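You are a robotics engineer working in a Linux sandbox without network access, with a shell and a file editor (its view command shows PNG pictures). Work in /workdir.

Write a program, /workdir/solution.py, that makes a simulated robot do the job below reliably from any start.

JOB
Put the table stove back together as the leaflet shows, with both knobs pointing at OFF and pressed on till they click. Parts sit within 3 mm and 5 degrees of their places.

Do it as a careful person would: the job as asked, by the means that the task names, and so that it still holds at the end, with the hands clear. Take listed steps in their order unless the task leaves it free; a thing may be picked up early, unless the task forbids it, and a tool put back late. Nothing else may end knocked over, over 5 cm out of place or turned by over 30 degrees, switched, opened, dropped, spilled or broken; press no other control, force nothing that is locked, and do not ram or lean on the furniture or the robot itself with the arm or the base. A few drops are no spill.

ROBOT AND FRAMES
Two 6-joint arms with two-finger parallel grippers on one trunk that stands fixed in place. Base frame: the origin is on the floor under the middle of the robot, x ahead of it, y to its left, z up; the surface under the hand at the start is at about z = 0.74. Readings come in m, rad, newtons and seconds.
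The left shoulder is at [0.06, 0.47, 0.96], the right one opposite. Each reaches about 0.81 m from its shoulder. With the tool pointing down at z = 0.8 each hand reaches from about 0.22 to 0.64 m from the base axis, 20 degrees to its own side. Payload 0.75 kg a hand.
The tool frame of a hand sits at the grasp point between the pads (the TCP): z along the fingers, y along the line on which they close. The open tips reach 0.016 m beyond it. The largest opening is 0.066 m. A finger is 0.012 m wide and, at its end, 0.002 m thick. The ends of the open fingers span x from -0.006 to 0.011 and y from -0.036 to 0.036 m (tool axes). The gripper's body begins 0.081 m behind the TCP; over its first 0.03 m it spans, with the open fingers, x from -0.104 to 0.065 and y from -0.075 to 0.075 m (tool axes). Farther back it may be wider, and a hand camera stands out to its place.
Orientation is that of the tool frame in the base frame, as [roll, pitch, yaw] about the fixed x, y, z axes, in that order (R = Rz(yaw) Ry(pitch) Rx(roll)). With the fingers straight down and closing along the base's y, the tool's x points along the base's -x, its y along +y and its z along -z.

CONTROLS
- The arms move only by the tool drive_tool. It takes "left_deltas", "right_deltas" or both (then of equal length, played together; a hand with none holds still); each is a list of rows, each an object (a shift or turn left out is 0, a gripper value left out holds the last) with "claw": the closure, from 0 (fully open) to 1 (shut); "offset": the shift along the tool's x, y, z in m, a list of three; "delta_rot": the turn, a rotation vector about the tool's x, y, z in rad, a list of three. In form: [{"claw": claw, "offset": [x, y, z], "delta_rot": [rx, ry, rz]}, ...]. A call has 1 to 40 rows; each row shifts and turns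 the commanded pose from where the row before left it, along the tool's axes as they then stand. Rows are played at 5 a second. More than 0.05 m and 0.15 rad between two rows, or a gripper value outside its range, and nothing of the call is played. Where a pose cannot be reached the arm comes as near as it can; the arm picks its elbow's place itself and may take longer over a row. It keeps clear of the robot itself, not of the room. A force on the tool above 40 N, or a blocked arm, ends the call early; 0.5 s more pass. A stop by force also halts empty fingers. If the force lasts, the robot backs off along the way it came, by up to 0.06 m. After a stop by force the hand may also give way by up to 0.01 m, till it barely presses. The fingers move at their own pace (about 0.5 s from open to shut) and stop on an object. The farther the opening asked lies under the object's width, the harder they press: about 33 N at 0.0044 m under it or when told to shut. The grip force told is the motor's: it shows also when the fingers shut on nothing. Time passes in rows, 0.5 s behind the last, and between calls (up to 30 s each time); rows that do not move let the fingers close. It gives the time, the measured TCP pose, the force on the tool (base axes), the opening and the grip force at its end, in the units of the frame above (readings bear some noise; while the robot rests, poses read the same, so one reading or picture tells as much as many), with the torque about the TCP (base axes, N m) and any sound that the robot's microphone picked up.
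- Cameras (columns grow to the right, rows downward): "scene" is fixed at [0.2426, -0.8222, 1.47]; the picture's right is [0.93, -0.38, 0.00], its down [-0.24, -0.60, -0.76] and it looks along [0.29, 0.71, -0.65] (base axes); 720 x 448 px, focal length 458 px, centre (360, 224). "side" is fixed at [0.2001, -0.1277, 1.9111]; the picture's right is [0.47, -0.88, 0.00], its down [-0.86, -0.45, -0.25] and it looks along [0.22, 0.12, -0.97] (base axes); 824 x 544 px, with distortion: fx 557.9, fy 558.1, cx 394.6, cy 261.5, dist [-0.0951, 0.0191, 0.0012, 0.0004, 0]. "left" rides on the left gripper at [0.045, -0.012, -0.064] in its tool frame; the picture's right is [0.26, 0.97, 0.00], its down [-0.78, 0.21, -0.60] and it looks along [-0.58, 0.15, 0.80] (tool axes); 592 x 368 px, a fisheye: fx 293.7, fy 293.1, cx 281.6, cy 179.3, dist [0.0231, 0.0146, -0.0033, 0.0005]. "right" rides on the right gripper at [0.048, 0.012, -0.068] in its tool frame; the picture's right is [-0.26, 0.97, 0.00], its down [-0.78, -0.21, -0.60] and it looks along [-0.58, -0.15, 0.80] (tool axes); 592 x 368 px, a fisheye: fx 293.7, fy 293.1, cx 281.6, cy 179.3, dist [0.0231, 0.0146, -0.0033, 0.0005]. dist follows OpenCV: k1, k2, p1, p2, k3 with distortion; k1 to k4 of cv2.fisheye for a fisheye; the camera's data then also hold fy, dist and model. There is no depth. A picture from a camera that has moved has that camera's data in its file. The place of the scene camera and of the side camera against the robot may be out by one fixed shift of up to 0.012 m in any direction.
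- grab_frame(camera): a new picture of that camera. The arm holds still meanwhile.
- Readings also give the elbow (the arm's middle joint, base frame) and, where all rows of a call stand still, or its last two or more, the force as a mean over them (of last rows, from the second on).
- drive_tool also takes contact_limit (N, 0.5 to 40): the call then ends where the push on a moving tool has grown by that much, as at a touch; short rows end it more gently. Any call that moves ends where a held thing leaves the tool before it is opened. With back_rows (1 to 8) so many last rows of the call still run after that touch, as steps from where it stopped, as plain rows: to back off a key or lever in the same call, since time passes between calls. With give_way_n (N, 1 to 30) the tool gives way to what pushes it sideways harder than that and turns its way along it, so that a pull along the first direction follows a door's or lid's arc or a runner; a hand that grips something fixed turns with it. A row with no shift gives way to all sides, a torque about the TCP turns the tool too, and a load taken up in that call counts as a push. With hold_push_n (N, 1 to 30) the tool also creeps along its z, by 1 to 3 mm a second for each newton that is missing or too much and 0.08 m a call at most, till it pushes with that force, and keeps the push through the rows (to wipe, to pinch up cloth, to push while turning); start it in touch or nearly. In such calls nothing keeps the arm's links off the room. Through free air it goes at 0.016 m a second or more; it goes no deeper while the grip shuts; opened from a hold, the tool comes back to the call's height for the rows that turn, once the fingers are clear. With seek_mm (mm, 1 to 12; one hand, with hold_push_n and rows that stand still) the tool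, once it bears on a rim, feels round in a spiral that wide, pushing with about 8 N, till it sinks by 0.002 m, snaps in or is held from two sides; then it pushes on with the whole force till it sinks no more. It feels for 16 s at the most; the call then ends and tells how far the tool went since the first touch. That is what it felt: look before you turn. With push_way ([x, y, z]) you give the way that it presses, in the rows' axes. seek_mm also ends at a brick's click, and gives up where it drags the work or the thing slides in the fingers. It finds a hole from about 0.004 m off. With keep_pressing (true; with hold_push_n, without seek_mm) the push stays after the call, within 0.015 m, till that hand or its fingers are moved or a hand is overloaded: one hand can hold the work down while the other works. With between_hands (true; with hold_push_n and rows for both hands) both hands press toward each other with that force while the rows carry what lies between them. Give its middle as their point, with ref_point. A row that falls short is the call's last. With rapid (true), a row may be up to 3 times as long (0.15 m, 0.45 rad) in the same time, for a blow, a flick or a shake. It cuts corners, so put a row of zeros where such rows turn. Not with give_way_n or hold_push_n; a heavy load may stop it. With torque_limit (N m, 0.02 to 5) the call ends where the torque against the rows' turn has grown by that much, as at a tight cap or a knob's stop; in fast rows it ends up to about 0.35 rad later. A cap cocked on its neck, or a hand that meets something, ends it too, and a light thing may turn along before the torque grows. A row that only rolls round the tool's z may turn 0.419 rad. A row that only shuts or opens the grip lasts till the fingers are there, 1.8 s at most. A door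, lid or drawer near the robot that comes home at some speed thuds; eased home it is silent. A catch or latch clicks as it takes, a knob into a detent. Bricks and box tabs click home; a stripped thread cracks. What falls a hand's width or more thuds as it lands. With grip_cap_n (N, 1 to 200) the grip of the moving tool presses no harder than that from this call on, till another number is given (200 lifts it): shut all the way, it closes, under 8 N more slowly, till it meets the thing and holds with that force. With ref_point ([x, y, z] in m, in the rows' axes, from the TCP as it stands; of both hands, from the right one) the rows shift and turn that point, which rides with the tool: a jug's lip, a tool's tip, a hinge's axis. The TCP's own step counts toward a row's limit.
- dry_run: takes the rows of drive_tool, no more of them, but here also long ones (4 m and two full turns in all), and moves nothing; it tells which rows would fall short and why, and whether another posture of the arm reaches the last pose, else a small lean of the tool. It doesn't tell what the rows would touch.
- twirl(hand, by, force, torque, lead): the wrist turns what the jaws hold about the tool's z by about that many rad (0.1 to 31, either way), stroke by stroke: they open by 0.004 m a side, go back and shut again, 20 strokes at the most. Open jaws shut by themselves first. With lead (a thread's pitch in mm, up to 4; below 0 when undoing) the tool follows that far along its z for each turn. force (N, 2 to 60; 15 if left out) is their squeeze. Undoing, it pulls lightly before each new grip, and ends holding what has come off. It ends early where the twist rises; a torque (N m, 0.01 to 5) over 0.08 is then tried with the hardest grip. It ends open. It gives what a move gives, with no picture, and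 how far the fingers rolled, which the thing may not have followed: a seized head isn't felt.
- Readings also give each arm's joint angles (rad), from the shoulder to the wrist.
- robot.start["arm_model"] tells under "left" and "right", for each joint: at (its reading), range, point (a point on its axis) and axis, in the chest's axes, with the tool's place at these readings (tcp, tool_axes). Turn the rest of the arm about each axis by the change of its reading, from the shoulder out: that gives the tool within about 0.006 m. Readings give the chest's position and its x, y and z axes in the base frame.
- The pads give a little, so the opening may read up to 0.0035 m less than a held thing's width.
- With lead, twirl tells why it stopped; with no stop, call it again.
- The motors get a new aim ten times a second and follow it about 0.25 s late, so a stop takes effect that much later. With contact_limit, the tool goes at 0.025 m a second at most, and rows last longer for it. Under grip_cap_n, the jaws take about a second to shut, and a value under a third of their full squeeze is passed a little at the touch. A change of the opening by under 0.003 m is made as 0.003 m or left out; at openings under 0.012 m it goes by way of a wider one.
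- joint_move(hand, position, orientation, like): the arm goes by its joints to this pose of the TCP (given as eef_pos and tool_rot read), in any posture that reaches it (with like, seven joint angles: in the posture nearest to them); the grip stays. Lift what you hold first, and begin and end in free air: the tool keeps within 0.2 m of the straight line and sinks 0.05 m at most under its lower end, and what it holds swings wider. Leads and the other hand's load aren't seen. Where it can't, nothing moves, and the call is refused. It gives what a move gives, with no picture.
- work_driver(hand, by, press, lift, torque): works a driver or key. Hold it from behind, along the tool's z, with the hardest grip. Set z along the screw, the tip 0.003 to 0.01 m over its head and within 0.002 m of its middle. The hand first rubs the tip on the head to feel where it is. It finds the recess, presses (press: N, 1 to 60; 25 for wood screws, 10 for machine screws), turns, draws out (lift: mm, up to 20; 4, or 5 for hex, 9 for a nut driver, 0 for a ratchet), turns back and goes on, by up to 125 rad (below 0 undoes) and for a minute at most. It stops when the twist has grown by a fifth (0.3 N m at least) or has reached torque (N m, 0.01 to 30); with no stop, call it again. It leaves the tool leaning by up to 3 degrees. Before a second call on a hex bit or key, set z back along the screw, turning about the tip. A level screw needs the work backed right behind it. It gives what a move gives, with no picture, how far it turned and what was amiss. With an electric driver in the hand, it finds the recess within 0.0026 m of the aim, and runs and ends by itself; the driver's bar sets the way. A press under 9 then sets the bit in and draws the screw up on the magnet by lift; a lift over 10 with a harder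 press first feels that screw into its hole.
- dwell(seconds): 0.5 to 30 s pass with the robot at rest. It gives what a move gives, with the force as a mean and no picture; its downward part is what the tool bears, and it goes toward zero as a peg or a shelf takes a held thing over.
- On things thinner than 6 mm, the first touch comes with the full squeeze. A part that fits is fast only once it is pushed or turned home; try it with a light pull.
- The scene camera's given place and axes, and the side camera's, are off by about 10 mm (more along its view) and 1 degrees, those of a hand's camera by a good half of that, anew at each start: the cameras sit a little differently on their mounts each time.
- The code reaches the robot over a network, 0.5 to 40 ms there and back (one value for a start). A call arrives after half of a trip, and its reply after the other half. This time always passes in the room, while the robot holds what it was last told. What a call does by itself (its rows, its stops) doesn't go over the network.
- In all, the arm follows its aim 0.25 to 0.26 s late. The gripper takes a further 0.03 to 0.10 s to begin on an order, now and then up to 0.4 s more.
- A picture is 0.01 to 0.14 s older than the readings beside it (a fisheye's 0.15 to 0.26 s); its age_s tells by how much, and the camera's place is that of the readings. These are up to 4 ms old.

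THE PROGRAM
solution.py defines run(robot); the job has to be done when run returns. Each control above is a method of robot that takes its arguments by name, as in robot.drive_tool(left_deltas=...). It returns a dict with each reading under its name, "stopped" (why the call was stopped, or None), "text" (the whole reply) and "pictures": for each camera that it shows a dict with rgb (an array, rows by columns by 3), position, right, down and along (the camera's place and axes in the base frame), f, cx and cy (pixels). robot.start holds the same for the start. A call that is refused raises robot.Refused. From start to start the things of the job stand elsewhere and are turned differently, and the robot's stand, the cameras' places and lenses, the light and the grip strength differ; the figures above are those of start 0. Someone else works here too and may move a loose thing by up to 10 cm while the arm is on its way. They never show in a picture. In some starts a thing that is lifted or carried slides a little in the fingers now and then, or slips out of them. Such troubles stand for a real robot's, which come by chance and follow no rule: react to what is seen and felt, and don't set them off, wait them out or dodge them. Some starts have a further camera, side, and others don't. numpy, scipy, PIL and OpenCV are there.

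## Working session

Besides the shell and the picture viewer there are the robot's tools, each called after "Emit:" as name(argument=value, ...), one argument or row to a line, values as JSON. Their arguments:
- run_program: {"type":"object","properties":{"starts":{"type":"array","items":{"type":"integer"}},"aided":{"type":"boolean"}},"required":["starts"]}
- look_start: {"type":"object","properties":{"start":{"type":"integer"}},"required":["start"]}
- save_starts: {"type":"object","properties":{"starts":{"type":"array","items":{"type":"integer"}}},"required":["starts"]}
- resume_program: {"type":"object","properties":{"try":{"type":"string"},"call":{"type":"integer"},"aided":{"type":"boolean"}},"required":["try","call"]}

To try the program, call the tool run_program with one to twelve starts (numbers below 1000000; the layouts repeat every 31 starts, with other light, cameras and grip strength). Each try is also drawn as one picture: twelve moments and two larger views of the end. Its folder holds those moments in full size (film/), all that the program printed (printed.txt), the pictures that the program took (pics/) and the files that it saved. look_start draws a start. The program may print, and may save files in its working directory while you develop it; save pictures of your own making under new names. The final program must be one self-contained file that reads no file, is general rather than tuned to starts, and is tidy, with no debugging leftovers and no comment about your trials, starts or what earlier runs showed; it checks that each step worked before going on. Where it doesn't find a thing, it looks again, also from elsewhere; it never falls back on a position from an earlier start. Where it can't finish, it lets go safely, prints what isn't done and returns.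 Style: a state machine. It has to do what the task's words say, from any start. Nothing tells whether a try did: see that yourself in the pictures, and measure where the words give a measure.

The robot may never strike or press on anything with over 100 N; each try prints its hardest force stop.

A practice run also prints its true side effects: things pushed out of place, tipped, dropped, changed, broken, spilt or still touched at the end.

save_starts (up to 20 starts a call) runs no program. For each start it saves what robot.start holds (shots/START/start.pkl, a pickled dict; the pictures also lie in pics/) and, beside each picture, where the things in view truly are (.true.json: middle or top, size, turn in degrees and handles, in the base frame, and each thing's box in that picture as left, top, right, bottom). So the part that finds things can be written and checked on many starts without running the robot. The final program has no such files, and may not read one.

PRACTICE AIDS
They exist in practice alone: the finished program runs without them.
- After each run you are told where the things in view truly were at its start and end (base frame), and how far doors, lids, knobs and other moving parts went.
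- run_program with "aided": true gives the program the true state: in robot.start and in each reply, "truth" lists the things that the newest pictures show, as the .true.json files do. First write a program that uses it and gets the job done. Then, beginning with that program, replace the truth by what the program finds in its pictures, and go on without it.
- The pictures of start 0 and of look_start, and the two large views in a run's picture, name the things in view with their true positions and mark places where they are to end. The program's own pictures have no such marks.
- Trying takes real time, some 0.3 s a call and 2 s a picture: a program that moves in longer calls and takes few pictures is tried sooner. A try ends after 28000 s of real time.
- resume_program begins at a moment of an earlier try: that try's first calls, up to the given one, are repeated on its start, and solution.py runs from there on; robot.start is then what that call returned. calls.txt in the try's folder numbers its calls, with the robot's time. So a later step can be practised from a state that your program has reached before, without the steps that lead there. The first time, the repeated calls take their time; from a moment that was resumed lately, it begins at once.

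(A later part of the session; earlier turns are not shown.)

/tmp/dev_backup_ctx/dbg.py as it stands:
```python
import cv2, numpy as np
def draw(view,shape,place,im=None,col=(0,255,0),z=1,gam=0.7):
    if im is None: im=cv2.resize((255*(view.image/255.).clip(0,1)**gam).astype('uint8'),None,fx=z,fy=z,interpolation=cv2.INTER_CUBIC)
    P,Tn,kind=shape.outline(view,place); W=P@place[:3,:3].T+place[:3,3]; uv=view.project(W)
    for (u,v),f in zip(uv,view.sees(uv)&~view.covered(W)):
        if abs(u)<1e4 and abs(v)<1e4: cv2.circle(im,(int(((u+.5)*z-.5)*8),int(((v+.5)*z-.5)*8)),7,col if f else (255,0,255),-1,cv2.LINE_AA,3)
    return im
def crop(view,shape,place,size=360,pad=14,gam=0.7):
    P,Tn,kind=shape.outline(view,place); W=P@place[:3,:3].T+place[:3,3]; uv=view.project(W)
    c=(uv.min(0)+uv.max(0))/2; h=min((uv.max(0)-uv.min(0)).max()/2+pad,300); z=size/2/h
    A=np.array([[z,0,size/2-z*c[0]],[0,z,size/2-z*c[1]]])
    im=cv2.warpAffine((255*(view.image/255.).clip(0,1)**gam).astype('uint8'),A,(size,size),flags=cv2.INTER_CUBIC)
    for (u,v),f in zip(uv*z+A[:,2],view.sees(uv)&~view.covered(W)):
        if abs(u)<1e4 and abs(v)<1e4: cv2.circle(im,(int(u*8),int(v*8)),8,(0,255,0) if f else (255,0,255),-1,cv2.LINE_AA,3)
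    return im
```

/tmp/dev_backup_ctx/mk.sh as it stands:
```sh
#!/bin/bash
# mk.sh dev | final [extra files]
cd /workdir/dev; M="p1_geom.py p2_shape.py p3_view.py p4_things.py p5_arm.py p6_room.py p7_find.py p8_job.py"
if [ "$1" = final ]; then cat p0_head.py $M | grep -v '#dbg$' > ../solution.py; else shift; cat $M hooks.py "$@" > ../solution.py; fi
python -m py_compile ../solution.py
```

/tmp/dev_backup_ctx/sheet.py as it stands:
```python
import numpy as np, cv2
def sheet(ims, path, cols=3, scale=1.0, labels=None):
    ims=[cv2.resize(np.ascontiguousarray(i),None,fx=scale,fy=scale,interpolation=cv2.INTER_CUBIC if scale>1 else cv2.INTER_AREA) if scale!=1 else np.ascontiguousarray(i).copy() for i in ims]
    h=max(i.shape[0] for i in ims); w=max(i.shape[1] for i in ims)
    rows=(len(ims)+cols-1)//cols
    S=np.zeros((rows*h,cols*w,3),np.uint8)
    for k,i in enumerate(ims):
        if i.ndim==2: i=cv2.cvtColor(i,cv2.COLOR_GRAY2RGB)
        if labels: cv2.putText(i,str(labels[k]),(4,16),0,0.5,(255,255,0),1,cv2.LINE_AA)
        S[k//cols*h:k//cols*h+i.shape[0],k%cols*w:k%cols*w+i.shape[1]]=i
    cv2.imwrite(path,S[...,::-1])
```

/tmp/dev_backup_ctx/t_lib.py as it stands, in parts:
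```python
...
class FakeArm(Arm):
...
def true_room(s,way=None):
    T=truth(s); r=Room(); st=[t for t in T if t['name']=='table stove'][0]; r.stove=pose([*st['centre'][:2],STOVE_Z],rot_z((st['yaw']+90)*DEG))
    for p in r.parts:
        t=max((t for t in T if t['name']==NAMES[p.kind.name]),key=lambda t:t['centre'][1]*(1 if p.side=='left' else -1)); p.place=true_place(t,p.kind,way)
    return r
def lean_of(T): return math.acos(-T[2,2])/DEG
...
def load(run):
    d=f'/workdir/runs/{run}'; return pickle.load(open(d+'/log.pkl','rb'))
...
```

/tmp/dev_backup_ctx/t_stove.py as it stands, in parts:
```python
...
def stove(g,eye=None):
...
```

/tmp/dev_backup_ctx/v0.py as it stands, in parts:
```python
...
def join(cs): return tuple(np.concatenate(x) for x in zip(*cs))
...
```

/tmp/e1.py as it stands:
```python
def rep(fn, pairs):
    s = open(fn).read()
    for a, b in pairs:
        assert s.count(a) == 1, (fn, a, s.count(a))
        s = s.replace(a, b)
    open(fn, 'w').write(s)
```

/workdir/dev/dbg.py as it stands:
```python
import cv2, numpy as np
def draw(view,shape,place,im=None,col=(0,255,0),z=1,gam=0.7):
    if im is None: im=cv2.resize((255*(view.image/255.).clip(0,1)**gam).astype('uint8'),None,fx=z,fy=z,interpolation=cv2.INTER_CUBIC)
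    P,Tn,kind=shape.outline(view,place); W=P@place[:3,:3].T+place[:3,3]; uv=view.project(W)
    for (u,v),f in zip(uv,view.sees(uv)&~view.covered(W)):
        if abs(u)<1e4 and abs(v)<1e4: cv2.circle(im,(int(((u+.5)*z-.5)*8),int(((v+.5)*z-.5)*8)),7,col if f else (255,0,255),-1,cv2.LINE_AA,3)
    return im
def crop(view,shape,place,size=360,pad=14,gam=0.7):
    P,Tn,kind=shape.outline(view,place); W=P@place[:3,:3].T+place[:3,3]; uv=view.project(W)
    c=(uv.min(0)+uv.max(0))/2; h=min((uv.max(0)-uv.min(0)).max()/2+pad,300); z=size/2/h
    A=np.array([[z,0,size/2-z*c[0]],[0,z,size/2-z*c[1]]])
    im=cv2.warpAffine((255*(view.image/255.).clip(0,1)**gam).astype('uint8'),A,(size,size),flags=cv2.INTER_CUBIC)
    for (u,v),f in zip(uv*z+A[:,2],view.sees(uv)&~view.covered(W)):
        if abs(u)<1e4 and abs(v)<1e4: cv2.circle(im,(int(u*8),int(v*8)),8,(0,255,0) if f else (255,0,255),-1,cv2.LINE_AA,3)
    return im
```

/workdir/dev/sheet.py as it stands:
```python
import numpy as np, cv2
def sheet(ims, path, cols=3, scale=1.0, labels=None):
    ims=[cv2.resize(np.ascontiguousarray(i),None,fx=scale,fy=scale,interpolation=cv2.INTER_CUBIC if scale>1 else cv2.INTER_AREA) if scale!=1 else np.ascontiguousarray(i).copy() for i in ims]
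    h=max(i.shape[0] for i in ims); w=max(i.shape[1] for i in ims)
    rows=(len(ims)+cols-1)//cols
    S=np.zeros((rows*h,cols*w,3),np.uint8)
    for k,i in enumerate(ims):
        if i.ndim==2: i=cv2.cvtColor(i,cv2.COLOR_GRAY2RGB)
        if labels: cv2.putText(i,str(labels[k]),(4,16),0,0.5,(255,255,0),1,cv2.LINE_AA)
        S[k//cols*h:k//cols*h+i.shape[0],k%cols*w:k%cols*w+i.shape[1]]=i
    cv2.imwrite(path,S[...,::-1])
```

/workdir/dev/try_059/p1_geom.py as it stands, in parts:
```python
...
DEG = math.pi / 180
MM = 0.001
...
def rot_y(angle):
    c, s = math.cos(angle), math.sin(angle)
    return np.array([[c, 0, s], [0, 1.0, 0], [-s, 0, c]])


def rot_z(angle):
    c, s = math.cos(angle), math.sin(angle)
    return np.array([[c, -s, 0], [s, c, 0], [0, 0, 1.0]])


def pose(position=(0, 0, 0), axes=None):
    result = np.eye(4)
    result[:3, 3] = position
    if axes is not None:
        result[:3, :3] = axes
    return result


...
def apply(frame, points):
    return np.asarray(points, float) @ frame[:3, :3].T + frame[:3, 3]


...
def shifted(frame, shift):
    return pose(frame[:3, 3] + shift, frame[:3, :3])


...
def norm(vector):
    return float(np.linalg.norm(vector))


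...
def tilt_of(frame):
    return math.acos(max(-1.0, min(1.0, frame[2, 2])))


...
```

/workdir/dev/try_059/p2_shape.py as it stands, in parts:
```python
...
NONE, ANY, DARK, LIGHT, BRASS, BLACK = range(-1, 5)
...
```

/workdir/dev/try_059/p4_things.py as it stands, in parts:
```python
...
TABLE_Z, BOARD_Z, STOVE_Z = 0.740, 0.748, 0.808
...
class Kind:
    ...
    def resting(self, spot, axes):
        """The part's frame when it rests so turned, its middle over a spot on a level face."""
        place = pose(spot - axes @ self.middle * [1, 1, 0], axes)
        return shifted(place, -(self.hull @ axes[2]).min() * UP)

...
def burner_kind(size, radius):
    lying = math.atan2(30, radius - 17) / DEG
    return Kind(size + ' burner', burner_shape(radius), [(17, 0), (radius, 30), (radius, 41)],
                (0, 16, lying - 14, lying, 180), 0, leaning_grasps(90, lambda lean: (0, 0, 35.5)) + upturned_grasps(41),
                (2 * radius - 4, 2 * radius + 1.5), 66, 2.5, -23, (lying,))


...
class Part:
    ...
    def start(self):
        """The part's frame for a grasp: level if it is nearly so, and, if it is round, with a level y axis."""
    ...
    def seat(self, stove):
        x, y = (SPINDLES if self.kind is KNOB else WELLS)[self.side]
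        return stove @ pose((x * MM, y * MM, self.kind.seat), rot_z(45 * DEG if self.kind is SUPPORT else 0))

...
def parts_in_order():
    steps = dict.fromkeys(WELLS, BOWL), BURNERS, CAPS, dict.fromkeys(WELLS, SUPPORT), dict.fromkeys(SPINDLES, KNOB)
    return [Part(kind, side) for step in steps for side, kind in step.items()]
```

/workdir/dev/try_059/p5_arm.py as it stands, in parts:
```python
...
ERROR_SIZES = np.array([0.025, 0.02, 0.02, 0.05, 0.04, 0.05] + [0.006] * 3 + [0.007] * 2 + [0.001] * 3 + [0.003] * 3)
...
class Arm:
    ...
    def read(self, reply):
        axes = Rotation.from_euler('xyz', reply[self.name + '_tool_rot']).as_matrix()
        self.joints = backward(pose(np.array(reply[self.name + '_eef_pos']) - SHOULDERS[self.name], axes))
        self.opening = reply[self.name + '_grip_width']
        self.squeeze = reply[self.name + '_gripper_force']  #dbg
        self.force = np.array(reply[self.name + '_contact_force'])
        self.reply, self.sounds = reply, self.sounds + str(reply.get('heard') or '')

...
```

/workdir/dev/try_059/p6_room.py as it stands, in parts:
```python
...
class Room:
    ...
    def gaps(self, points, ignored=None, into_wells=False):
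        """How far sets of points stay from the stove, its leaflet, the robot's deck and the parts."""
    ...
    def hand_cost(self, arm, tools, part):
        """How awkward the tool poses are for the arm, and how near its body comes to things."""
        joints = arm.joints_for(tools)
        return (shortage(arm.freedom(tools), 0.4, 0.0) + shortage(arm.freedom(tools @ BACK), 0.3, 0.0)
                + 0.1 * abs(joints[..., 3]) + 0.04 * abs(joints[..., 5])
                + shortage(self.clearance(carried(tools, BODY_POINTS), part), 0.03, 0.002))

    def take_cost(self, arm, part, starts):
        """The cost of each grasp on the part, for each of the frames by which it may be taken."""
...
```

```bash
cd /workdir/dev; cat hooks.py; cat x10.py
```

```text
import pickle, time
np.set_printoptions(suppress=True, precision=1, linewidth=200)
LOG = dict(lines=[], pics=[], keeps=[]); JOB = []
NAMES = {'small cap': 'small burner cap', 'large cap': 'large burner cap', 'knob': 'stove knob'}
def note(*a, quiet=False):
    t = JOB[0].arms[0].reply['time'] if JOB else 0
    if JOB: t = max(x.reply['time'] for x in JOB[0].arms)
    LOG['lines'].append(f'{t:5.0f} p{len(LOG["pics"])-1} ' + ' '.join(str(x) for x in a))
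def keep(view, kind, place, tag):
    LOG['keeps'].append(dict(pic=view.index, kind=getattr(kind, 'name', 'stove'), place=place, tag=tag, camera=view.camera))
def note_fit(job, part, found, tag):
    c = apply(inverse(job.room.stove) @ found.place, part.kind.middle) * 1000
    o = f'  {tag} {part} s{found.score:.2f} q{found.quality:.2f}/{found.met} at {c} tilt {tilt_of(found.place)/DEG:.0f}'
    if part.place is not None and tag != 'adopt': o += f' moved {(apply(found.place, part.kind.middle) - apply(part.place, part.kind.middle))*1000}'
    note(o); LOG['keeps'].append(dict(pic=len(LOG['pics'])-1, kind=part.kind.name, place=found.place, tag=tag))
def true_of(job, view, kind, near):
    T = LOG['pics'][view.index]['truth']
    if not T: return ''
    st = [t for t in T if t['name'] == 'table stove']
    if st: LOG['true_stove'] = pose([*st[0]['centre'][:2], STOVE_Z], rot_z((st[0]['yaw'] + 90) * DEG))
    if 'true_stove' not in LOG: return ''
    S = LOG['true_stove']; c = apply(inverse(job.room.stove) @ near, kind.middle)
    ts = [t for t in T if t['name'] == NAMES.get(kind.name, kind.name)]
    if not ts: return ' TRUE none'
    t = min(ts, key=lambda t: norm(apply(inverse(S), t['centre']) - c))
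    return f" TRUE {(apply(inverse(S), t['centre']) - c) * 1000} tilt {t['tilt']} yaw {wrap((t['yaw'] + 90) * DEG - yaw_of(S)) / DEG:.0f} z {(t['foot_top_z'][0] - STOVE_Z) * 1000:.0f}"
def note_after(job, view, found):
    k = job.part.kind; g = job.plan.goal; S = inverse(job.room.stove)
    off = (apply(S @ found.place, k.height * UP) - apply(S @ (job.part.seat(job.room.stove) if job.plan.final else g), k.height * UP)) * 1000
    note(f'  after q{found.quality:.2f}/{found.met} {off} tilt {tilt_of(found.place)/DEG:.1f} yaw {yaw_of(S @ found.place)/DEG:.1f}' + true_of(job, view, k, job.part.seat(job.room.stove) if job.plan.final else g))
    keep(view, k, found.place, 'after')
_view_of = Arm.view_of
def view_of(self, reply):
    v = _view_of(self, reply); v.index = len(LOG['pics'])
    p = dict(reply['pictures'][self.name]); p['rgb'] = cv2.imencode('.png', p['rgb'])[1]
    LOG['pics'].append(dict(pic=p, arm=self.name, opening=self.opening, camera=v.camera, mount=self.mount, joints=v.joints, stove=JOB[0].room.stove if JOB else None, truth=reply.get('truth')))
    return v
Arm.view_of = view_of
_read = Arm.read
def read(self, reply):
    _read(self, reply)
    if 'left the tool' in str(reply.get('stopped')): note('  SLIP', JOB[0].part, apply(inverse(JOB[0].room.stove) @ self.tool, PAD) * 1000, 'z', self.tool[:3, 2] * 10, f'w {self.opening*1000:.1f}')
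    if reply.get('stopped') or reply.get('heard'): note('  !!', self.name, reply.get('stopped'), reply.get('heard'))
Arm.read = read
def run(robot):
    job = Job(robot); JOB.append(job); t0 = time.process_time()
    try:
        job.run()
    finally:
        LOG['stove'] = job.room.stove; LOG['arms'] = {a.name: (a.errors, a.mount, a.told_mount) for a in job.arms}
        LOG['parts'] = [(str(p), p.place, p.seated, p.tries) for p in job.room.parts]
        open('notes.txt', 'w').write('\n'.join(LOG['lines']) + '\n'); pickle.dump(LOG, open('log.pkl', 'wb'))
        print('tries', [p.tries for p in job.room.parts], f'cpu {time.process_time()-t0:.0f}')

# test: resume with the first five parts seated
class Proxy:
    def __init__(s, robot):
        s.r = robot; st = dict(robot.dwell(seconds=0.5))
        st['pictures'] = {n: robot.grab_frame(camera=n)['pictures'][n] for n in SHOULDERS}; s.start = st
    def __getattr__(s, k): return getattr(s.r, k)
_run, _shape, _survey, _choose = run, stove_shape, Job.survey, Job.choose
def stove_shape(filled=None):
    if filled is not None: return _shape(filled)
    shape = Shape()
    shape.mark(STOVE_CORNERS[:, :2] / MM, 0, (14, 24, 14, 24), ANY)
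    for side, (x, y) in SPINDLES.items():
        shape.mark([(-78, y - 1.2), (-55.4, y - 1.2), (-55.4, y + 1.2), (-78, y + 1.2)], 0, (5, 1, 5, 1), DARK)
        shape.cylinder(2.7, 0, 15.1, 6, BRASS, centre=(x, y), ends=(1,))
        shape.circle(75, 2, 40, 1, ANY, ANY, centre=WELLS[side])
    shape.cylinder(29, 7, 18, 40, BRASS, fillet=0.2, centre=WELLS['right'], ends=(1,))
    shape.cylinder(23, 17.5, 25, 30, BLACK, fillet=2, centre=WELLS['left'], ends=(1,))
    return shape
def survey(self):
    for p in self.room.parts[:5]: p.place, p.seated, p.centred = p.seat(self.room.stove), True, True
    self.room.parts[5].last_seen = self.room.parts[5].seat(self.room.stove)[:3, 3] + [-0.04, 0, 0]
    return self.choose
Job.survey = survey
def choose(self):
    if all(p.seated for p in self.room.parts[:6]): return None
    return _choose(self)
Job.choose = choose
_init = Room.__init__
def init(self): _init(self); self.stove = pose([0.51, 0.1, STOVE_Z])
Room.__init__ = init
def run(robot): _run(Proxy(robot))
```

```bash
cd /workdir/dev
cat > t_noplan.py <<'E'
exec(open('/workdir/dev/t_lib.py').read())
rng=np.random.default_rng(int(sys.argv[1])); N=int(sys.argv[2]); res={}
def one(s,k,tilt):
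    arms=[FakeArm(n,rng.normal(size=17)*ERROR_SIZES*.5) for n in ('left','right')]
    r=true_room(s)
    for p in r.parts[:k]: p.place=p.seat(r.stove); p.seated=True
    p=r.parts[k]; kind=p.kind; sg=1 if p.side=='left' else -1
    for _ in range(1000):
        if rng.random()<.7: loc=[rng.uniform(-.22,-.14),sg*rng.uniform(-.0,.27),0]
        else: loc=[rng.uniform(-.15,.05),sg*rng.uniform(.25,.32),0]
        spot=apply(r.stove,loc); spot[2]=.744; way=rng.uniform(0,2*math.pi)
        pl=kind.resting(spot,rot_z(way)@rot_y(tilt))
        dense=np.array([rot_z(j*math.pi/12)@[a,0,z] for a,z in kind.profile for j in range(24)])
        g=r.gaps(apply(pl,dense),p)
        if g>0: break
    p.place=pl; o=''
    for step in range(4):
        plan=r.plan(arms,p)
        if plan is None: return loc,way,g,o+' NONE'
        o+=f' {plan.cost:.1f}/{lean_of(plan.start@plan.take):.0f}>{lean_of(plan.goal@plan.give):.0f}'
        if plan.final: return loc,way,g,o
        p.place=plan.goal
        if kind.family=='cap' and tilt_of(plan.goal)<80*DEG: p.place=pose([*plan.goal[:2,3],STOVE_Z])
    return loc,way,g,o+' LOOP'
for k in (2,3,4,5):
    kind=parts_in_order()[k].kind
    for tilt in ([0,kind.tilts[3],math.pi] if k<4 else [0,kind.tilts[1],math.pi]):
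        bad=[]
        for i in range(N):
            s=int(rng.integers(31)); loc,way,g,o=one(s,k,tilt)
            if 'NONE' in o or 'LOOP' in o: bad.append(f'   s{s} at {np.array(loc[:2])*1000} way {way/DEG:.0f} gap {g*1000:.0f}{o}')
        print(kind.name,f'{tilt/DEG:.0f}',len(bad),'of',N); 
        if len(sys.argv)>3: print('\n'.join(bad))
E
export OMP_NUM_THREADS=1; nproc; time python t_noplan.py 1 40 v
```

```text
1
Still running in the background as job /tmp/bash_jobs.1000/ffc609702ecc (pid 16601).
```

```bash
cat /tmp/bash_jobs.1000/ffc609702ecc/stdout /tmp/bash_jobs.1000/ffc609702ecc/stderr; ps aux | grep t_noplan | head -3
```

```text
1
agent    16937  0.0  0.0   4320  2644 ?        S    07:03   0:00 grep t_noplan
```

```bash
kill -- -$(cat /tmp/bash_jobs.1000/ffc609702ecc/pid); cd /workdir/dev; export OMP_NUM_THREADS=1; python - <<'E'
s=open('t_noplan.py').read()
s=s[:s.index('for k in (2,3,4,5):')]+'''
for spec in sys.argv[3:]:
    k,j=map(int,spec.split(':')); kind=parts_in_order()[k].kind
    tilt=([0,kind.tilts[3],math.pi] if k<4 else [0,kind.tilts[1],math.pi])[j]; bad=0; t0=time.time()
    for i in range(N):
        s=int(rng.integers(31)); loc,way,g,o=one(s,k,tilt)
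        if 'NONE' in o or 'LOOP' in o: bad+=1; print(f'   s{s} at {np.array(loc[:2])*1000} way {way/DEG:.0f} gap {g*1000:.0f}{o}',flush=True)
    print(kind.name,f'{tilt/DEG:.0f}',bad,'of',N,f'{time.time()-t0:.0f}s',flush=True)
'''
s=s.replace("plan=r.plan(arms,p)","plan=r.plan(arms[k%2:k%2+1],p) or r.plan(arms[1-k%2:2-k%2],p)").replace("r=true_room(s)","r=copy.deepcopy(ROOMS.get(s) or ROOMS.setdefault(s,true_room(s)),{id(x):x for x in KINDS.values()})").replace("res={}","ROOMS={}; import copy")
open('t_noplan.py','w').write(s)
E
time timeout 550 python t_noplan.py 1 20 2:1 3:1 2:0 3:2
```

```text
small burner 79 0 of 20 57s
large burner 68 0 of 20 51s
small burner 0 0 of 20 26s
large burner 180 0 of 20 97s
real	3m51.877s
user	3m31.466s
sys	0m16.448s
```

```bash
cd /workdir/dev; export OMP_NUM_THREADS=1; cat > t_np2.py <<'E'
exec(open('/workdir/dev/t_lib.py').read())
rng=np.random.default_rng(1)
arms=[FakeArm(n) for n in ('left','right')]
r=true_room(169%31)
for p in r.parts[:2]: p.place=p.seat(r.stove); p.seated=True
p=r.parts[2]; kind=p.kind
for way in (0,15,30,45):
  for tilt in (kind.tilts[3],90*DEG):
    pl=pose(np.array([.4,.198,.764])-rot_z(way*DEG)@rot_y(tilt)@kind.middle,rot_z(way*DEG)@rot_y(tilt)); p.place=pl
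    starts=p.start()@kind.turns; tk=r.take_cost(arms[0],p,starts)
    plan=r.plan(arms[:1],p)
    print(way,f'{tilt/DEG:.0f} gap {r.gaps(apply(pl,kind.hull),p)*1000:.0f}',tk.min(1)[10:19],plan and f'{plan.cost:.1f}/{lean_of(plan.start@plan.take):.0f}>{lean_of(plan.goal@plan.give):.0f} {plan.final}')
for goals,extra,final in r.goals(p): print(final,extra,r.hand_cost(arms[0],goals@kind.gives[:,None],p).min(1)[10:19])
E
python t_np2.py
```

```text
0 79 gap 4 [116.3  81.3  36.7  17.3   3.    1.1   0.8   0.6   0.5] 2.0/12>85 False
0 90 gap 9 [242.1 211.4 158.5 106.3  58.5  44.5  30.5  15.3   1.3] 2.9/20>90 False
15 79 gap 2 [62.6 44.9 36.2 26.8 16.8  6.1  1.5  1.5  1.6] 2.7/29>80 False
15 90 gap 3 [198.8 150.6 115.1  76.4  66.6  57.1  47.1  36.4  25.2] None
30 79 gap -0 [70.6 61.8 52.6 42.7 32.2 24.1 19.3 13.4 37.7] None
30 90 gap -0 [199.1 148.   97.8  84.   73.5  63.9  55.2  49.3  43.4] None
45 79 gap -1 [77.5 72.2 67.1 61.7 56.  41.6 44.4 65.  58.8] None
45 90 gap -2 [185.1 148.   97.9  89.6  84.3  78.9  73.4  68.2  68.4] None
True 0 [  0.4   0.8   6.1  33.5  60.6  87.6 112.8 137.6 161.3]
True 0.8999999999999999 [  0.2   0.4   0.8   1.2  27.5  54.3  80.  104.7 128.4]
True 1.7000000000000002 [ 0.2  0.2  0.4  0.8  1.2 26.4 51.4 74.9 98.4]
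False 0.5 [0.2 0.2 0.2 0.2 0.2 0.2 0.3 0.4 0.5]
False 0.6950000000000001 [0.2 0.2 0.2 0.2 0.2 0.2 0.3 0.5 1.1]
```

```bash
cd /workdir/dev; export OMP_NUM_THREADS=1; grep -n "def finger_corners" -A12 p3_view.py; cat > t_np3.py <<'E'
exec(open('/workdir/dev/t_lib.py').read())
arms=[FakeArm(n) for n in ('left','right')]
def case(k,tilt,way,y,gap=0.0):
    r=R0
    for p in r.parts: p.place=None; p.seated=False
    for p in r.parts[:k]: p.place=p.seat(r.stove); p.seated=True
    p=r.parts[k]; kind=p.kind; sg=1 if p.side=='left' else -1
    pl=kind.resting(np.array([r.stove[0,3]-.2,r.stove[1,3]+sg*y,.741]),rot_z(sg*way)@rot_y(tilt))
    dense=np.array([rot_z(j*math.pi/24)@[a,0,z] for a,z in kind.profile for j in range(48)])
    p.place=shifted(pl,np.array([r.stove[0,3]-.130-gap-apply(pl,dense)[:,0].max(),0,0]))
    return r,p
R0=true_room(169%31)
if __name__=='__main__':
  for k,op in ((2,66),(2,56),(3,66),(4,56),(5,66),(8,26)):
    kind=R0.parts[k].kind; kind.opening=op*MM
    for tilt in ([kind.tilts[3],0,math.pi] if k<4 else [0] if k>5 else [0,math.pi]):
        o=f'{kind.name} {op} tilt {tilt/DEG:.0f}:'
        for way in np.arange(0,360,20 if 0.1<tilt<3 or k>5 else 360)*DEG:
            r,p=case(k,tilt,way,.19); c=r.take_cost(arms[k%2],p,p.start()@kind.turns).min(); o+=f' {c:.1f}' if c<5 else f' [{c:.0f}]'
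        print(o,flush=True)
E
time python t_np3.py
```

```text
11:def finger_corners(opening, side, depths):
12-    """The four corners of a finger's section at each of the depths, in the tool frame."""
13-    spans = [np.interp(-depths, -FINGER_SECTIONS[:, 0], FINGER_SECTIONS[:, k]) for k in range(5)]
14-    return np.stack([np.stack([spans[x], side * (opening / 2 + spans[y]), spans[0]], 1)
15-                     for x in (1, 2) for y in (3, 4)], 1)
16-
17-
18-class Fingers:
19-    """The outline of the fingers, by which a camera's place on its hand is found."""
20-
21-    @staticmethod
22-    def outline(view, _):
23-        points, tangents = [], []
small burner 66 tilt 79: 0.5 1.3 [23] [47] [62] [61] 1.5 0.5 0.2 0.1 0.1 0.2 1.3 [60] [58] [29] [5] 1.3
small burner 66 tilt 0: 0.1
small burner 66 tilt 180: 0.2
small burner 56 tilt 79: 0.5 1.1 2.4 2.3 [9] [12] 1.1 0.4 0.2 0.1 0.1 0.1 0.8 [12] [9] 1.9 1.7 1.1
small burner 56 tilt 0: 0.1
small burner 56 tilt 180: 0.2
large burner 66 tilt 68: 0.2 0.8 1.2 1.6 2.0 2.1 1.7 0.5 0.2 0.1 0.1 0.2 1.5 1.9 1.7 1.3 1.0 0.6
large burner 66 tilt 0: 0.0
large burner 66 tilt 180: 0.2
small cap 56 tilt 0: 0.1
small cap 56 tilt 180: 0.2
large cap 66 tilt 0: 0.1
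large cap 66 tilt 180: 0.2
knob 26 tilt 0: 0.1 0.4 0.7 [23] [60] [48] [21] [21] 0.8 0.1 0.4 0.7 [23] [60] [48] [21] [21] 0.8
real	0m16.366s
user	0m14.767s
sys	0m1.401s
```

```bash
cd /workdir/dev; export OMP_NUM_THREADS=1; sed -i 's/for k,op in .*/for k,op in ((2,54),):/' t_np3.py; python t_np3.py; python - <<'E'
exec(open('/tmp/e1.py').read())
rep('p4_things.py', [("(2 * radius - 4, 2 * radius + 1.5), 66, 2.5, -23, (lying,))","(2 * radius - 4, 2 * radius + 1.5), 2 * radius + 8, 2.5, -23, (lying,))")])
E
./mk.sh dev; cat n.sh
```

```text
small burner 54 tilt 79: 0.5 1.1 2.3 2.1 3.3 3.2 1.0 0.4 0.2 0.1 0.1 0.1 0.7 3.2 3.1 1.7 1.6 1.1
small burner 54 tilt 0: 0.1
small burner 54 tilt 180: 0.2
#!/bin/bash
# n.sh run [pattern]
for r in /workdir/runs/$1; do echo "== $r"; grep -v -E '   stove (left|right)|^ *[0-9]+ p[0-9-]+ (choose|approach|carry|let_go|withdraw|set_down|lay_bowl|press|survey|calibrate) |adopt' $r/notes.txt | awk '!(/  plan / && prev==$4$5$6){print} /  plan /{prev=$4$5$6}' | sed -E 's/^ *[0-9]+ //; s/ +/ /g; s/\[ /[/g; s/ \]/]/g' | grep -E "${2:-.}"; done
```

Emit:
run_program(
  starts=[165,169],
  aided=true,
)

```text
start 165: the program ran to its end; ended at 944 s after 624 calls; force stops 0; side effects: none; picture: runs/060_start165/film.png
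truly, at the start (base frame, m): table stove middle [0.66, -0.1, 0.782], turned -90.0 degrees; drip bowl middle [0.528, 0.289, 0.757], turned -88.0 degrees; pan support middle [0.741, 0.374, 0.766], turned 74.0 degrees; small burner middle [0.43, 0.136, 0.76], turned 89.0 degrees; small burner cap middle [0.431, 0.02, 0.755], turned 116.0 degrees; drip bowl middle [0.478, -0.535, 0.757], turned -6.0 degrees; pan support middle [0.698, -0.465, 0.767], turned -45.0 degrees; large burner middle [0.453, -0.301, 0.768], turned -45.0 degrees; large burner cap middle [0.519, -0.402, 0.755], turned -9.0 degrees; stove knob middle [0.465, -0.069, 0.762], turned -125.0 degrees; stove knob middle [0.465, -0.131, 0.762], turned -55.0 degrees; narrow white board middle [0.465, -0.1, 0.744], turned -90.0 degrees; long white board middle [0.628, 0.292, 0.744], turned -88.0 degrees
truly, at the end (base frame, m): table stove middle [0.66, -0.1, 0.782], turned -90.0 degrees; drip bowl middle [0.684, 0.023, 0.8], turned -27.0 degrees; pan support middle [0.686, 0.023, 0.827], turned 45.0 degrees; small burner middle [0.686, 0.023, 0.805], turned 158.0 degrees; small burner cap middle [0.686, 0.023, 0.826], turned 176.0 degrees; drip bowl middle [0.686, -0.221, 0.8], turned 95.0 degrees; pan support middle [0.686, -0.223, 0.827], turned -45.0 degrees; large burner middle [0.686, -0.222, 0.805], turned 54.0 degrees; large burner cap middle [0.686, -0.222, 0.826], turned -79.0 degrees; stove knob middle [0.564, -0.067, 0.824], turned -89.0 degrees; stove knob middle [0.564, -0.133, 0.824], turned -90.0 degrees; white cake box right front ear middle [0.511, 0.55, 0.741], turned to -0.0 degrees (shut 90.0, open 0.0); white cake box inner wall middle [0.458, 0.66, 0.741], turned to -0.0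 degrees (shut 90.0, open 0.0); white cake box wall top middle [0.485, 0.66, 0.741], turned to -0.0 degrees (shut 90.0, open 0.0); white cake box front wall middle [0.512, 0.66, 0.741], turned to -0.0 degrees (shut 90.0, open 0.0); long grey board middle [0.61, -0.465, 0.744], turned -90.0 degrees
truly, parts that move: white cake box right side turns from 90 (shut) to 0 (open) degrees: -0 at the start, -0 to -0 on the way, -0 at the end; white cake box right front ear turns from 90 (shut) to 0 (open) degrees: -0 at the start, -0 to -0 on the way, -0 at the end; white cake box inner wall turns from 90 (shut) to 0 (open) degrees: -0 at the start, -0 to -0 on the way, -0 at the end; white cake box wall top turns from 90 (shut) to 0 (open) degrees: -0 at the start, -0 to -0 on the way, -0 at the end; white cake box front wall turns from 90 (shut) to 0 (open) degrees: -0 at the start, -0 to -0 on the way, -0 at the end; white cake box right back ear turns from 90 (shut) to 0 (open) degrees: 0 at the start, 0 to 0 on the way, 0 at the end; white cake box right lid wing turns from 90 (shut) to 0 (open) degrees: 0 at the start, 0 to 0 on the way, 0 at the end
left pan support: out of reach
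left pan support: out of reach
tries [2, 2, 1, 1, 2, 1, 2, 1, 1, 1] cpu 122

start 169: the program ran to its end; ended at 955 s after 637 calls; force stops 0; side effects: none; picture: runs/060_start169/film.png
truly, at the start (base frame, m): table stove middle [0.56, 0.0, 0.782], turned -90.0 degrees; drip bowl middle [0.406, 0.466, 0.757], turned -77.0 degrees; pan support middle [0.687, 0.433, 0.765], turned -146.0 degrees; small burner middle [0.32, 0.227, 0.76], turned -83.0 degrees; small burner cap middle [0.333, 0.138, 0.755], turned -143.0 degrees; drip bowl middle [0.41, -0.365, 0.757], turned -90.0 degrees; pan support middle [0.598, -0.365, 0.767], turned -45.0 degrees; large burner middle [0.353, -0.246, 0.766], turned -161.0 degrees; large burner cap middle [0.365, -0.09, 0.755], turned -90.0 degrees; stove knob middle [0.365, 0.031, 0.762], turned -125.0 degrees; stove knob middle [0.365, -0.031, 0.762], turned -55.0 degrees; narrow white board middle [0.365, 0.0, 0.744], turned -90.0 degrees; long white board middle [0.536, 0.384, 0.744], turned -88.0 degrees; long grey board middle [0.51, -0.365, 0.744], turned -90.0 degrees
truly, at the end (base frame, m): table stove middle [0.56, 0.0, 0.782], turned -90.0 degrees; drip bowl middle [0.586, 0.124, 0.8], turned 18.0 degrees; pan support middle [0.587, 0.122, 0.827], turned 134.0 degrees; small burner middle [0.586, 0.123, 0.805], turned 37.0 degrees; small burner cap middle [0.585, 0.123, 0.826], turned 178.0 degrees; drip bowl middle [0.585, -0.121, 0.8], turned -115.0 degrees; pan support middle [0.585, -0.121, 0.827], turned -44.0 degrees; large burner middle [0.586, -0.122, 0.805], turned -4.0 degrees; large burner cap middle [0.585, -0.122, 0.826], turned -99.0 degrees; stove knob middle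 [0.464, 0.033, 0.824], turned -90.0 degrees; stove knob middle [0.464, -0.033, 0.824], turned -89.0 degrees; white cake box right front ear middle [0.411, 0.65, 0.741], turned to -0.0 degrees (shut 90.0, open 0.0); long grey board middle [0.51, -0.365, 0.744], turned -90.0 degrees; long white board middle [0.536, 0.384, 0.744], turned -88.0 degrees; white cake box right side middle [0.518, 0.65, 0.741], turned to -0.0 degrees (shut 90.0, open 0.0); white cake box inner wall middle [0.358, 0.76, 0.741], turned to -0.0 degrees (shut 90.0, open 0.0)
truly, parts that move: white cake box right side turns from 90 (shut) to 0 (open) degrees: -0 at the start, -0 to -0 on the way, -0 at the end; white cake box right back ear turns from 90 (shut) to 0 (open) degrees: 0 at the start, 0 to 0 on the way, 0 at the end; white cake box right front ear turns from 90 (shut) to 0 (open) degrees: -0 at the start, -0 to -0 on the way, -0 at the end; white cake box inner wall turns from 90 (shut) to 0 (open) degrees: -0 at the start, -0 to -0 on the way, -0 at the end; white cake box right lid wing turns from 90 (shut) to 0 (open) degrees: 0 at the start, 0 to 0 on the way, 0 at the end
tries [2, 2, 1, 1, 1, 1, 2, 1, 1, 1] cpu 110
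```

```bash
cd /workdir/dev; ./n.sh 060_start165 | cut -c1-190 | head -60; ./n.sh 060_start165 'support|TROUBLE|plan left' | tail -22 | cut -c1-170; ./n.sh 060_start169 'SLIP|burner|TROUBLE|support' | cut -c1-170
```

```text
== /workdir/runs/060_start165
p21 plan left cost 0.94 lean 25>40 final True
p22 pre left drip bowl s0.72 q0.85/73 at [-134. 390.7 -51.9] tilt 1 moved [-1. 1.3 0.2]
p22 plan left cost 0.97 lean 25>40 final True
p22 take left drip bowl
p22 closed 13.8 25 [-0.2 -0.5 -0.3]
p23 load w 6.1 24N q0.86/62 [-1.4 -0.1 0.4 8.4 -38.7] TRUE [2.2 -1.6 2.5] tilt 29 yaw 3 z -23
p24 load w 6.1 25N q0.85/61 [0.6 -0.1 -0.6 2.7 0.9] TRUE [2.2 -0.2 1.5] tilt 13 yaw 63 z 21
p24 stove q1.00/13 [-1.4 0.8 -1.6]
p24 end miss [0.5 0.6 0.3] w 6.8 far [0.9 -0.5 0.]
p24 release F [5.8 -5.5 3.4] [11. -7.7 5.7] [15.4 -11.6 -1.5]
p25 stove q0.82/32 [-1.3 0.4 -0.4]
p25 after q0.83/82 [-1.1 -1.4 0.1] tilt 0.9 yaw -120.0 TRUE [0.8 -1.4 -0.7] tilt 0 yaw 62 z -17
p25 check_bowl left drip bowl
p26 bowl q0.84/113 jet q0.91/20 [-0.2 -1.6] [-2.5 2.1 1.3] TRUE [0.8 -1.4 -0.7] tilt 0 yaw 62 z -17
p26 push cost 3.4 lean 50 way [-1.6 9.9]
p26 push_bowl left drip bowl
p26 pushing -0.9 -11.1 -7.8 -4.1 2.1 [-0.3 -0.5 -1.3]
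p26 check_bowl left drip bowl
p27 bowl q0.79/108 jet q1.00/22 [-0.2 -0.8] [-1.6 1.3 0.4] TRUE [-0.2 -0.4 -0.7] tilt 0 yaw 63 z -17
p27 plan right cost 0.13 lean 25>35 final True
p28 pre right drip bowl s0.72 q0.81/88 at [-182.9 -434.3 -51.1] tilt 1 moved [0.6 0.3 0.]
p28 plan right cost 0.14 lean 25>35 final True
p28 take right drip bowl
p28 closed 13.3 25 [0.3 0.4 0.7]
p29 load w 6.0 26N q0.64/47 [-0.7 -0.8 0.8 -3.6 -67.5] TRUE [1.2 0.2 0.8] tilt 27 yaw 85 z -19
p30 load w 6.0 25N q0.67/49 [-0.4 -0.4 0.2 0.1 2.4] TRUE [1. 0.7 0.2] tilt 19 yaw -175 z 9
p30 stove q1.00/14 [0.7 0.6 -1.1]
p30 end miss [-0.9 -0.1 -1.2] w 7.7 far [1. 0. 0.]
p30 release F [1.6 0. 3.5] [0.5 0. 4.6] [11.1 4.8 -1.6]
p31 stove q0.91/107 [0.2 -0.1 0.4]
p31 after q0.74/101 [2.5 0. -0.] tilt 0.3 yaw -90.0 TRUE [2.8 0.4 -0.7] tilt 0 yaw -175 z -17
p31 check_bowl right drip bowl
p32 bowl q0.72/97 jet q0.91/20 [2.7 0.1] [-0.6 -0. 0.4] TRUE [2.8 0.4 -0.7] tilt 0 yaw -175 z -17
p32 push cost 0.6 lean 20 way [-10. -0.4]
p32 push_bowl right drip bowl
p32 pushing -0.9 -7.4 0.0 [3.4 -1.1 -3.]
p32 check_bowl right drip bowl
p33 bowl q0.75/101 jet q0.91/20 [0.2 0.3] [-0.6 -0.2 0.] TRUE [0.8 1.4 -0.7] tilt 0 yaw -175 z -17
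p33 plan left cost 6.58 lean 65>65 final True
p34 pre left small burner s0.67 q0.81/56 at [-231.3 234.2 -49.1] tilt 1 moved [0.4 -1.3 -0.9]
p34 plan left cost 6.64 lean 65>65 final True
p34 take left small burner
p34 closed 44.5 25 [0.4 0. 0.5]
p35 load w 45.1 11N q0.96/50 [-1. 1.7 0. 5.8 -1.2] TRUE [1.8 -1. 1.8] tilt 0 yaw 179 z -23
p36 load w 44.5 24N q0.88/49 [-1. -1.5 0.5 4.4 -27.6] TRUE [2.9 -1.9 -0.8] tilt 0 yaw -112 z 18
p36 stove q0.69/34 [-0.1 0.6 0.5]
p36 down [-0.1 -0.6 0.4] (1.0,-0.9,8.2)F6 (0.3,-1.3,7.3)F0 (0.9,0.6,4.7)F5 (1.3,0.1,5.3)F4 (0.4,0.9,0.6)F3
p36 rest [-0.2 0. 0.1]
p37 stove q0.65/36 [0.9 -0.1 0.3]
p37 after q0.93/50 [-1.4 1.2 -1.1] tilt 0.4 yaw -30.0 TRUE [0.8 0.6 -0.5] tilt 0 yaw -111 z -23
p37 plan right cost 0.62 lean 30>30 final True
p38 pre right large burner s0.65 q0.80/52 at [-206.8 -203.9 -42.9] tilt 2 moved [1.7 -2.5 -3.6]
p38 take right large burner
p38 closed 57.1 25 [-0.4 0.8 -0.1]
p39 load w 57.5 11N q0.78/46 [-1.6 -0.6 2.9 -3.6 11.4] TRUE [0.3 0.4 1.] tilt 0 yaw 44 z -15
p40 load w 57.1 24N q0.88/52 [-0.6 0.5 0.2 -5.1 1.8] TRUE [1.1 0.2 -0.9] tilt 1 yaw 144 z 22
p40 stove q0.83/15 [-0.5 0.7 0.5]
p40 down [0.7 -0.3 -0.3] (0.9,0.7,28.5)F-2 (0.8,-1.3,26.4)F1 (0.3,1.4,23.3)F2 (0.4,-1.0,18.7)F1 (0.6,-0.7,14.7)F2 (0.4,-0.1,12.4)F0 (0.4,0.0,8.6)F0 (0.5,-0.1,5.3)F2 (0.2,-0.1,0.2)F2
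p40 rest [0.2 -0.1 0.2]
p34 plan left cost 6.64 lean 65>65 final True
p41 plan left cost 7.75 lean 55>65 final True
p42 plan left cost 7.79 lean 55>65 final True
p51 plan left cost 2.27 lean 40>40 final True
p52 pre left pan support s0.78 q0.86/134 at [79.4 475.9 -41.6] tilt 4 moved [-0.5 0.8 0.]
p52 plan left cost 2.26 lean 40>40 final True
p52 take left pan support
p53 TROUBLE out of reach
p53 recover left pan support
p53 put_back left pan support
p53 TROUBLE out of reach
p53 let_down left pan support
p53 recover left pan support
p53 find left pan support
p55 plan left cost 1.39 lean 48>50 final True
p56 pre left pan support s0.77 q0.85/134 at [23.2 126.3 23.8] tilt 2 moved [-0.6 1.2 0.8]
p56 plan left cost 1.37 lean 48>50 final True
p56 take left pan support
p60 pre right pan support s0.71 q0.79/96 at [37.1 -365.2 -40.5] tilt 0 moved [0.2 -0.1 0.]
p60 take right pan support
p73 inspect left pan support s0.82 q0.87/245 at [24.1 123.3 20.5] tilt 0 moved [-0.6 0.9 0.7]
p75 inspect right pan support s0.80 q0.85/243 at [24.8 -123.7 20.2] tilt 0 moved [-0.8 0.2 0.3]
== /workdir/runs/060_start169
p35 pre left small burner s0.71 q0.86/61 at [-240.2 225.3 -48.9] tilt 1 moved [0.2 -1.2 -0.3]
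p35 take left small burner
p39 pre right large burner s0.67 q0.81/57 at [-209.1 -244.8 -43.2] tilt 56 moved [-0.4 1. -1.2]
p39 take right large burner
p51 pre left pan support s0.72 q0.83/84 at [125.1 432.8 -41.5] tilt 4 moved [-0.5 0. 0.7]
p51 take left pan support
p53 lift_off left pan support
p56 pre right pan support s0.71 q0.78/108 at [36.4 -365.6 -39.6] tilt 0 moved [0.3 -0.3 0.9]
p56 take right pan support
p58 check_stove right pan support
p73 inspect left pan support s0.81 q0.86/230 at [26. 121.8 19.7] tilt 0 moved [-0.3 0.3 0.]
p75 inspect right pan support s0.80 q0.84/244 at [24.7 -122. 20.4] tilt 0 moved [-0.4 0.4 0.2]
```

```bash
cd /workdir/dev; export OMP_NUM_THREADS=1; cat > t_bmove.py <<'E'
import pickle,sys,glob,numpy as np,re
for run in sorted(sum((glob.glob('/workdir/runs/'+a) for a in sys.argv[1:]),[])):
    try: L=pickle.load(open(run+'/log.pkl','rb'))
    except Exception: continue
    states={}
    for l in L['lines']:
        m=re.match(r' *\d+ p(-?\d+) (take|push_bowl|slide_bowl|lift_off) (.*)',l)
        if m: states[int(m[1])]=m[2]+' '+m[3]
    last={}; o=''; st=None
    for i,e in enumerate(L['pics']):
        for t in e['truth'] or []:
            if t['name']=='table stove': st=np.array(t['centre'][:2])
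        for t in e['truth'] or []:
            if t['name']=='drip bowl' and abs(t['centre'][2]-.8)<.0015 and st is not None and not t['tilt']:
                c=(np.array(t['centre'][:2])-st)*1000; s=np.sign(c[1]); c=np.round(c-[25.7,s*122.4],1)
                if s in last and np.linalg.norm(c-last[s])>1.2:
                    why=states[max(k for k in states if k<i)]
                    if 'bowl' not in why: o+=f' | {"L" if s>0 else "R"} {last[s]}->{c} p{i} {why}'
                last[s]=c
    if o: print(run[14:],o)
E
python t_bmove.py '060*' '054*' '04[124]*' '03[12]*'
```

```text
060_start165  | L [-0.7 -0.4]->[-1.7  0.6] p54 take left pan support
```

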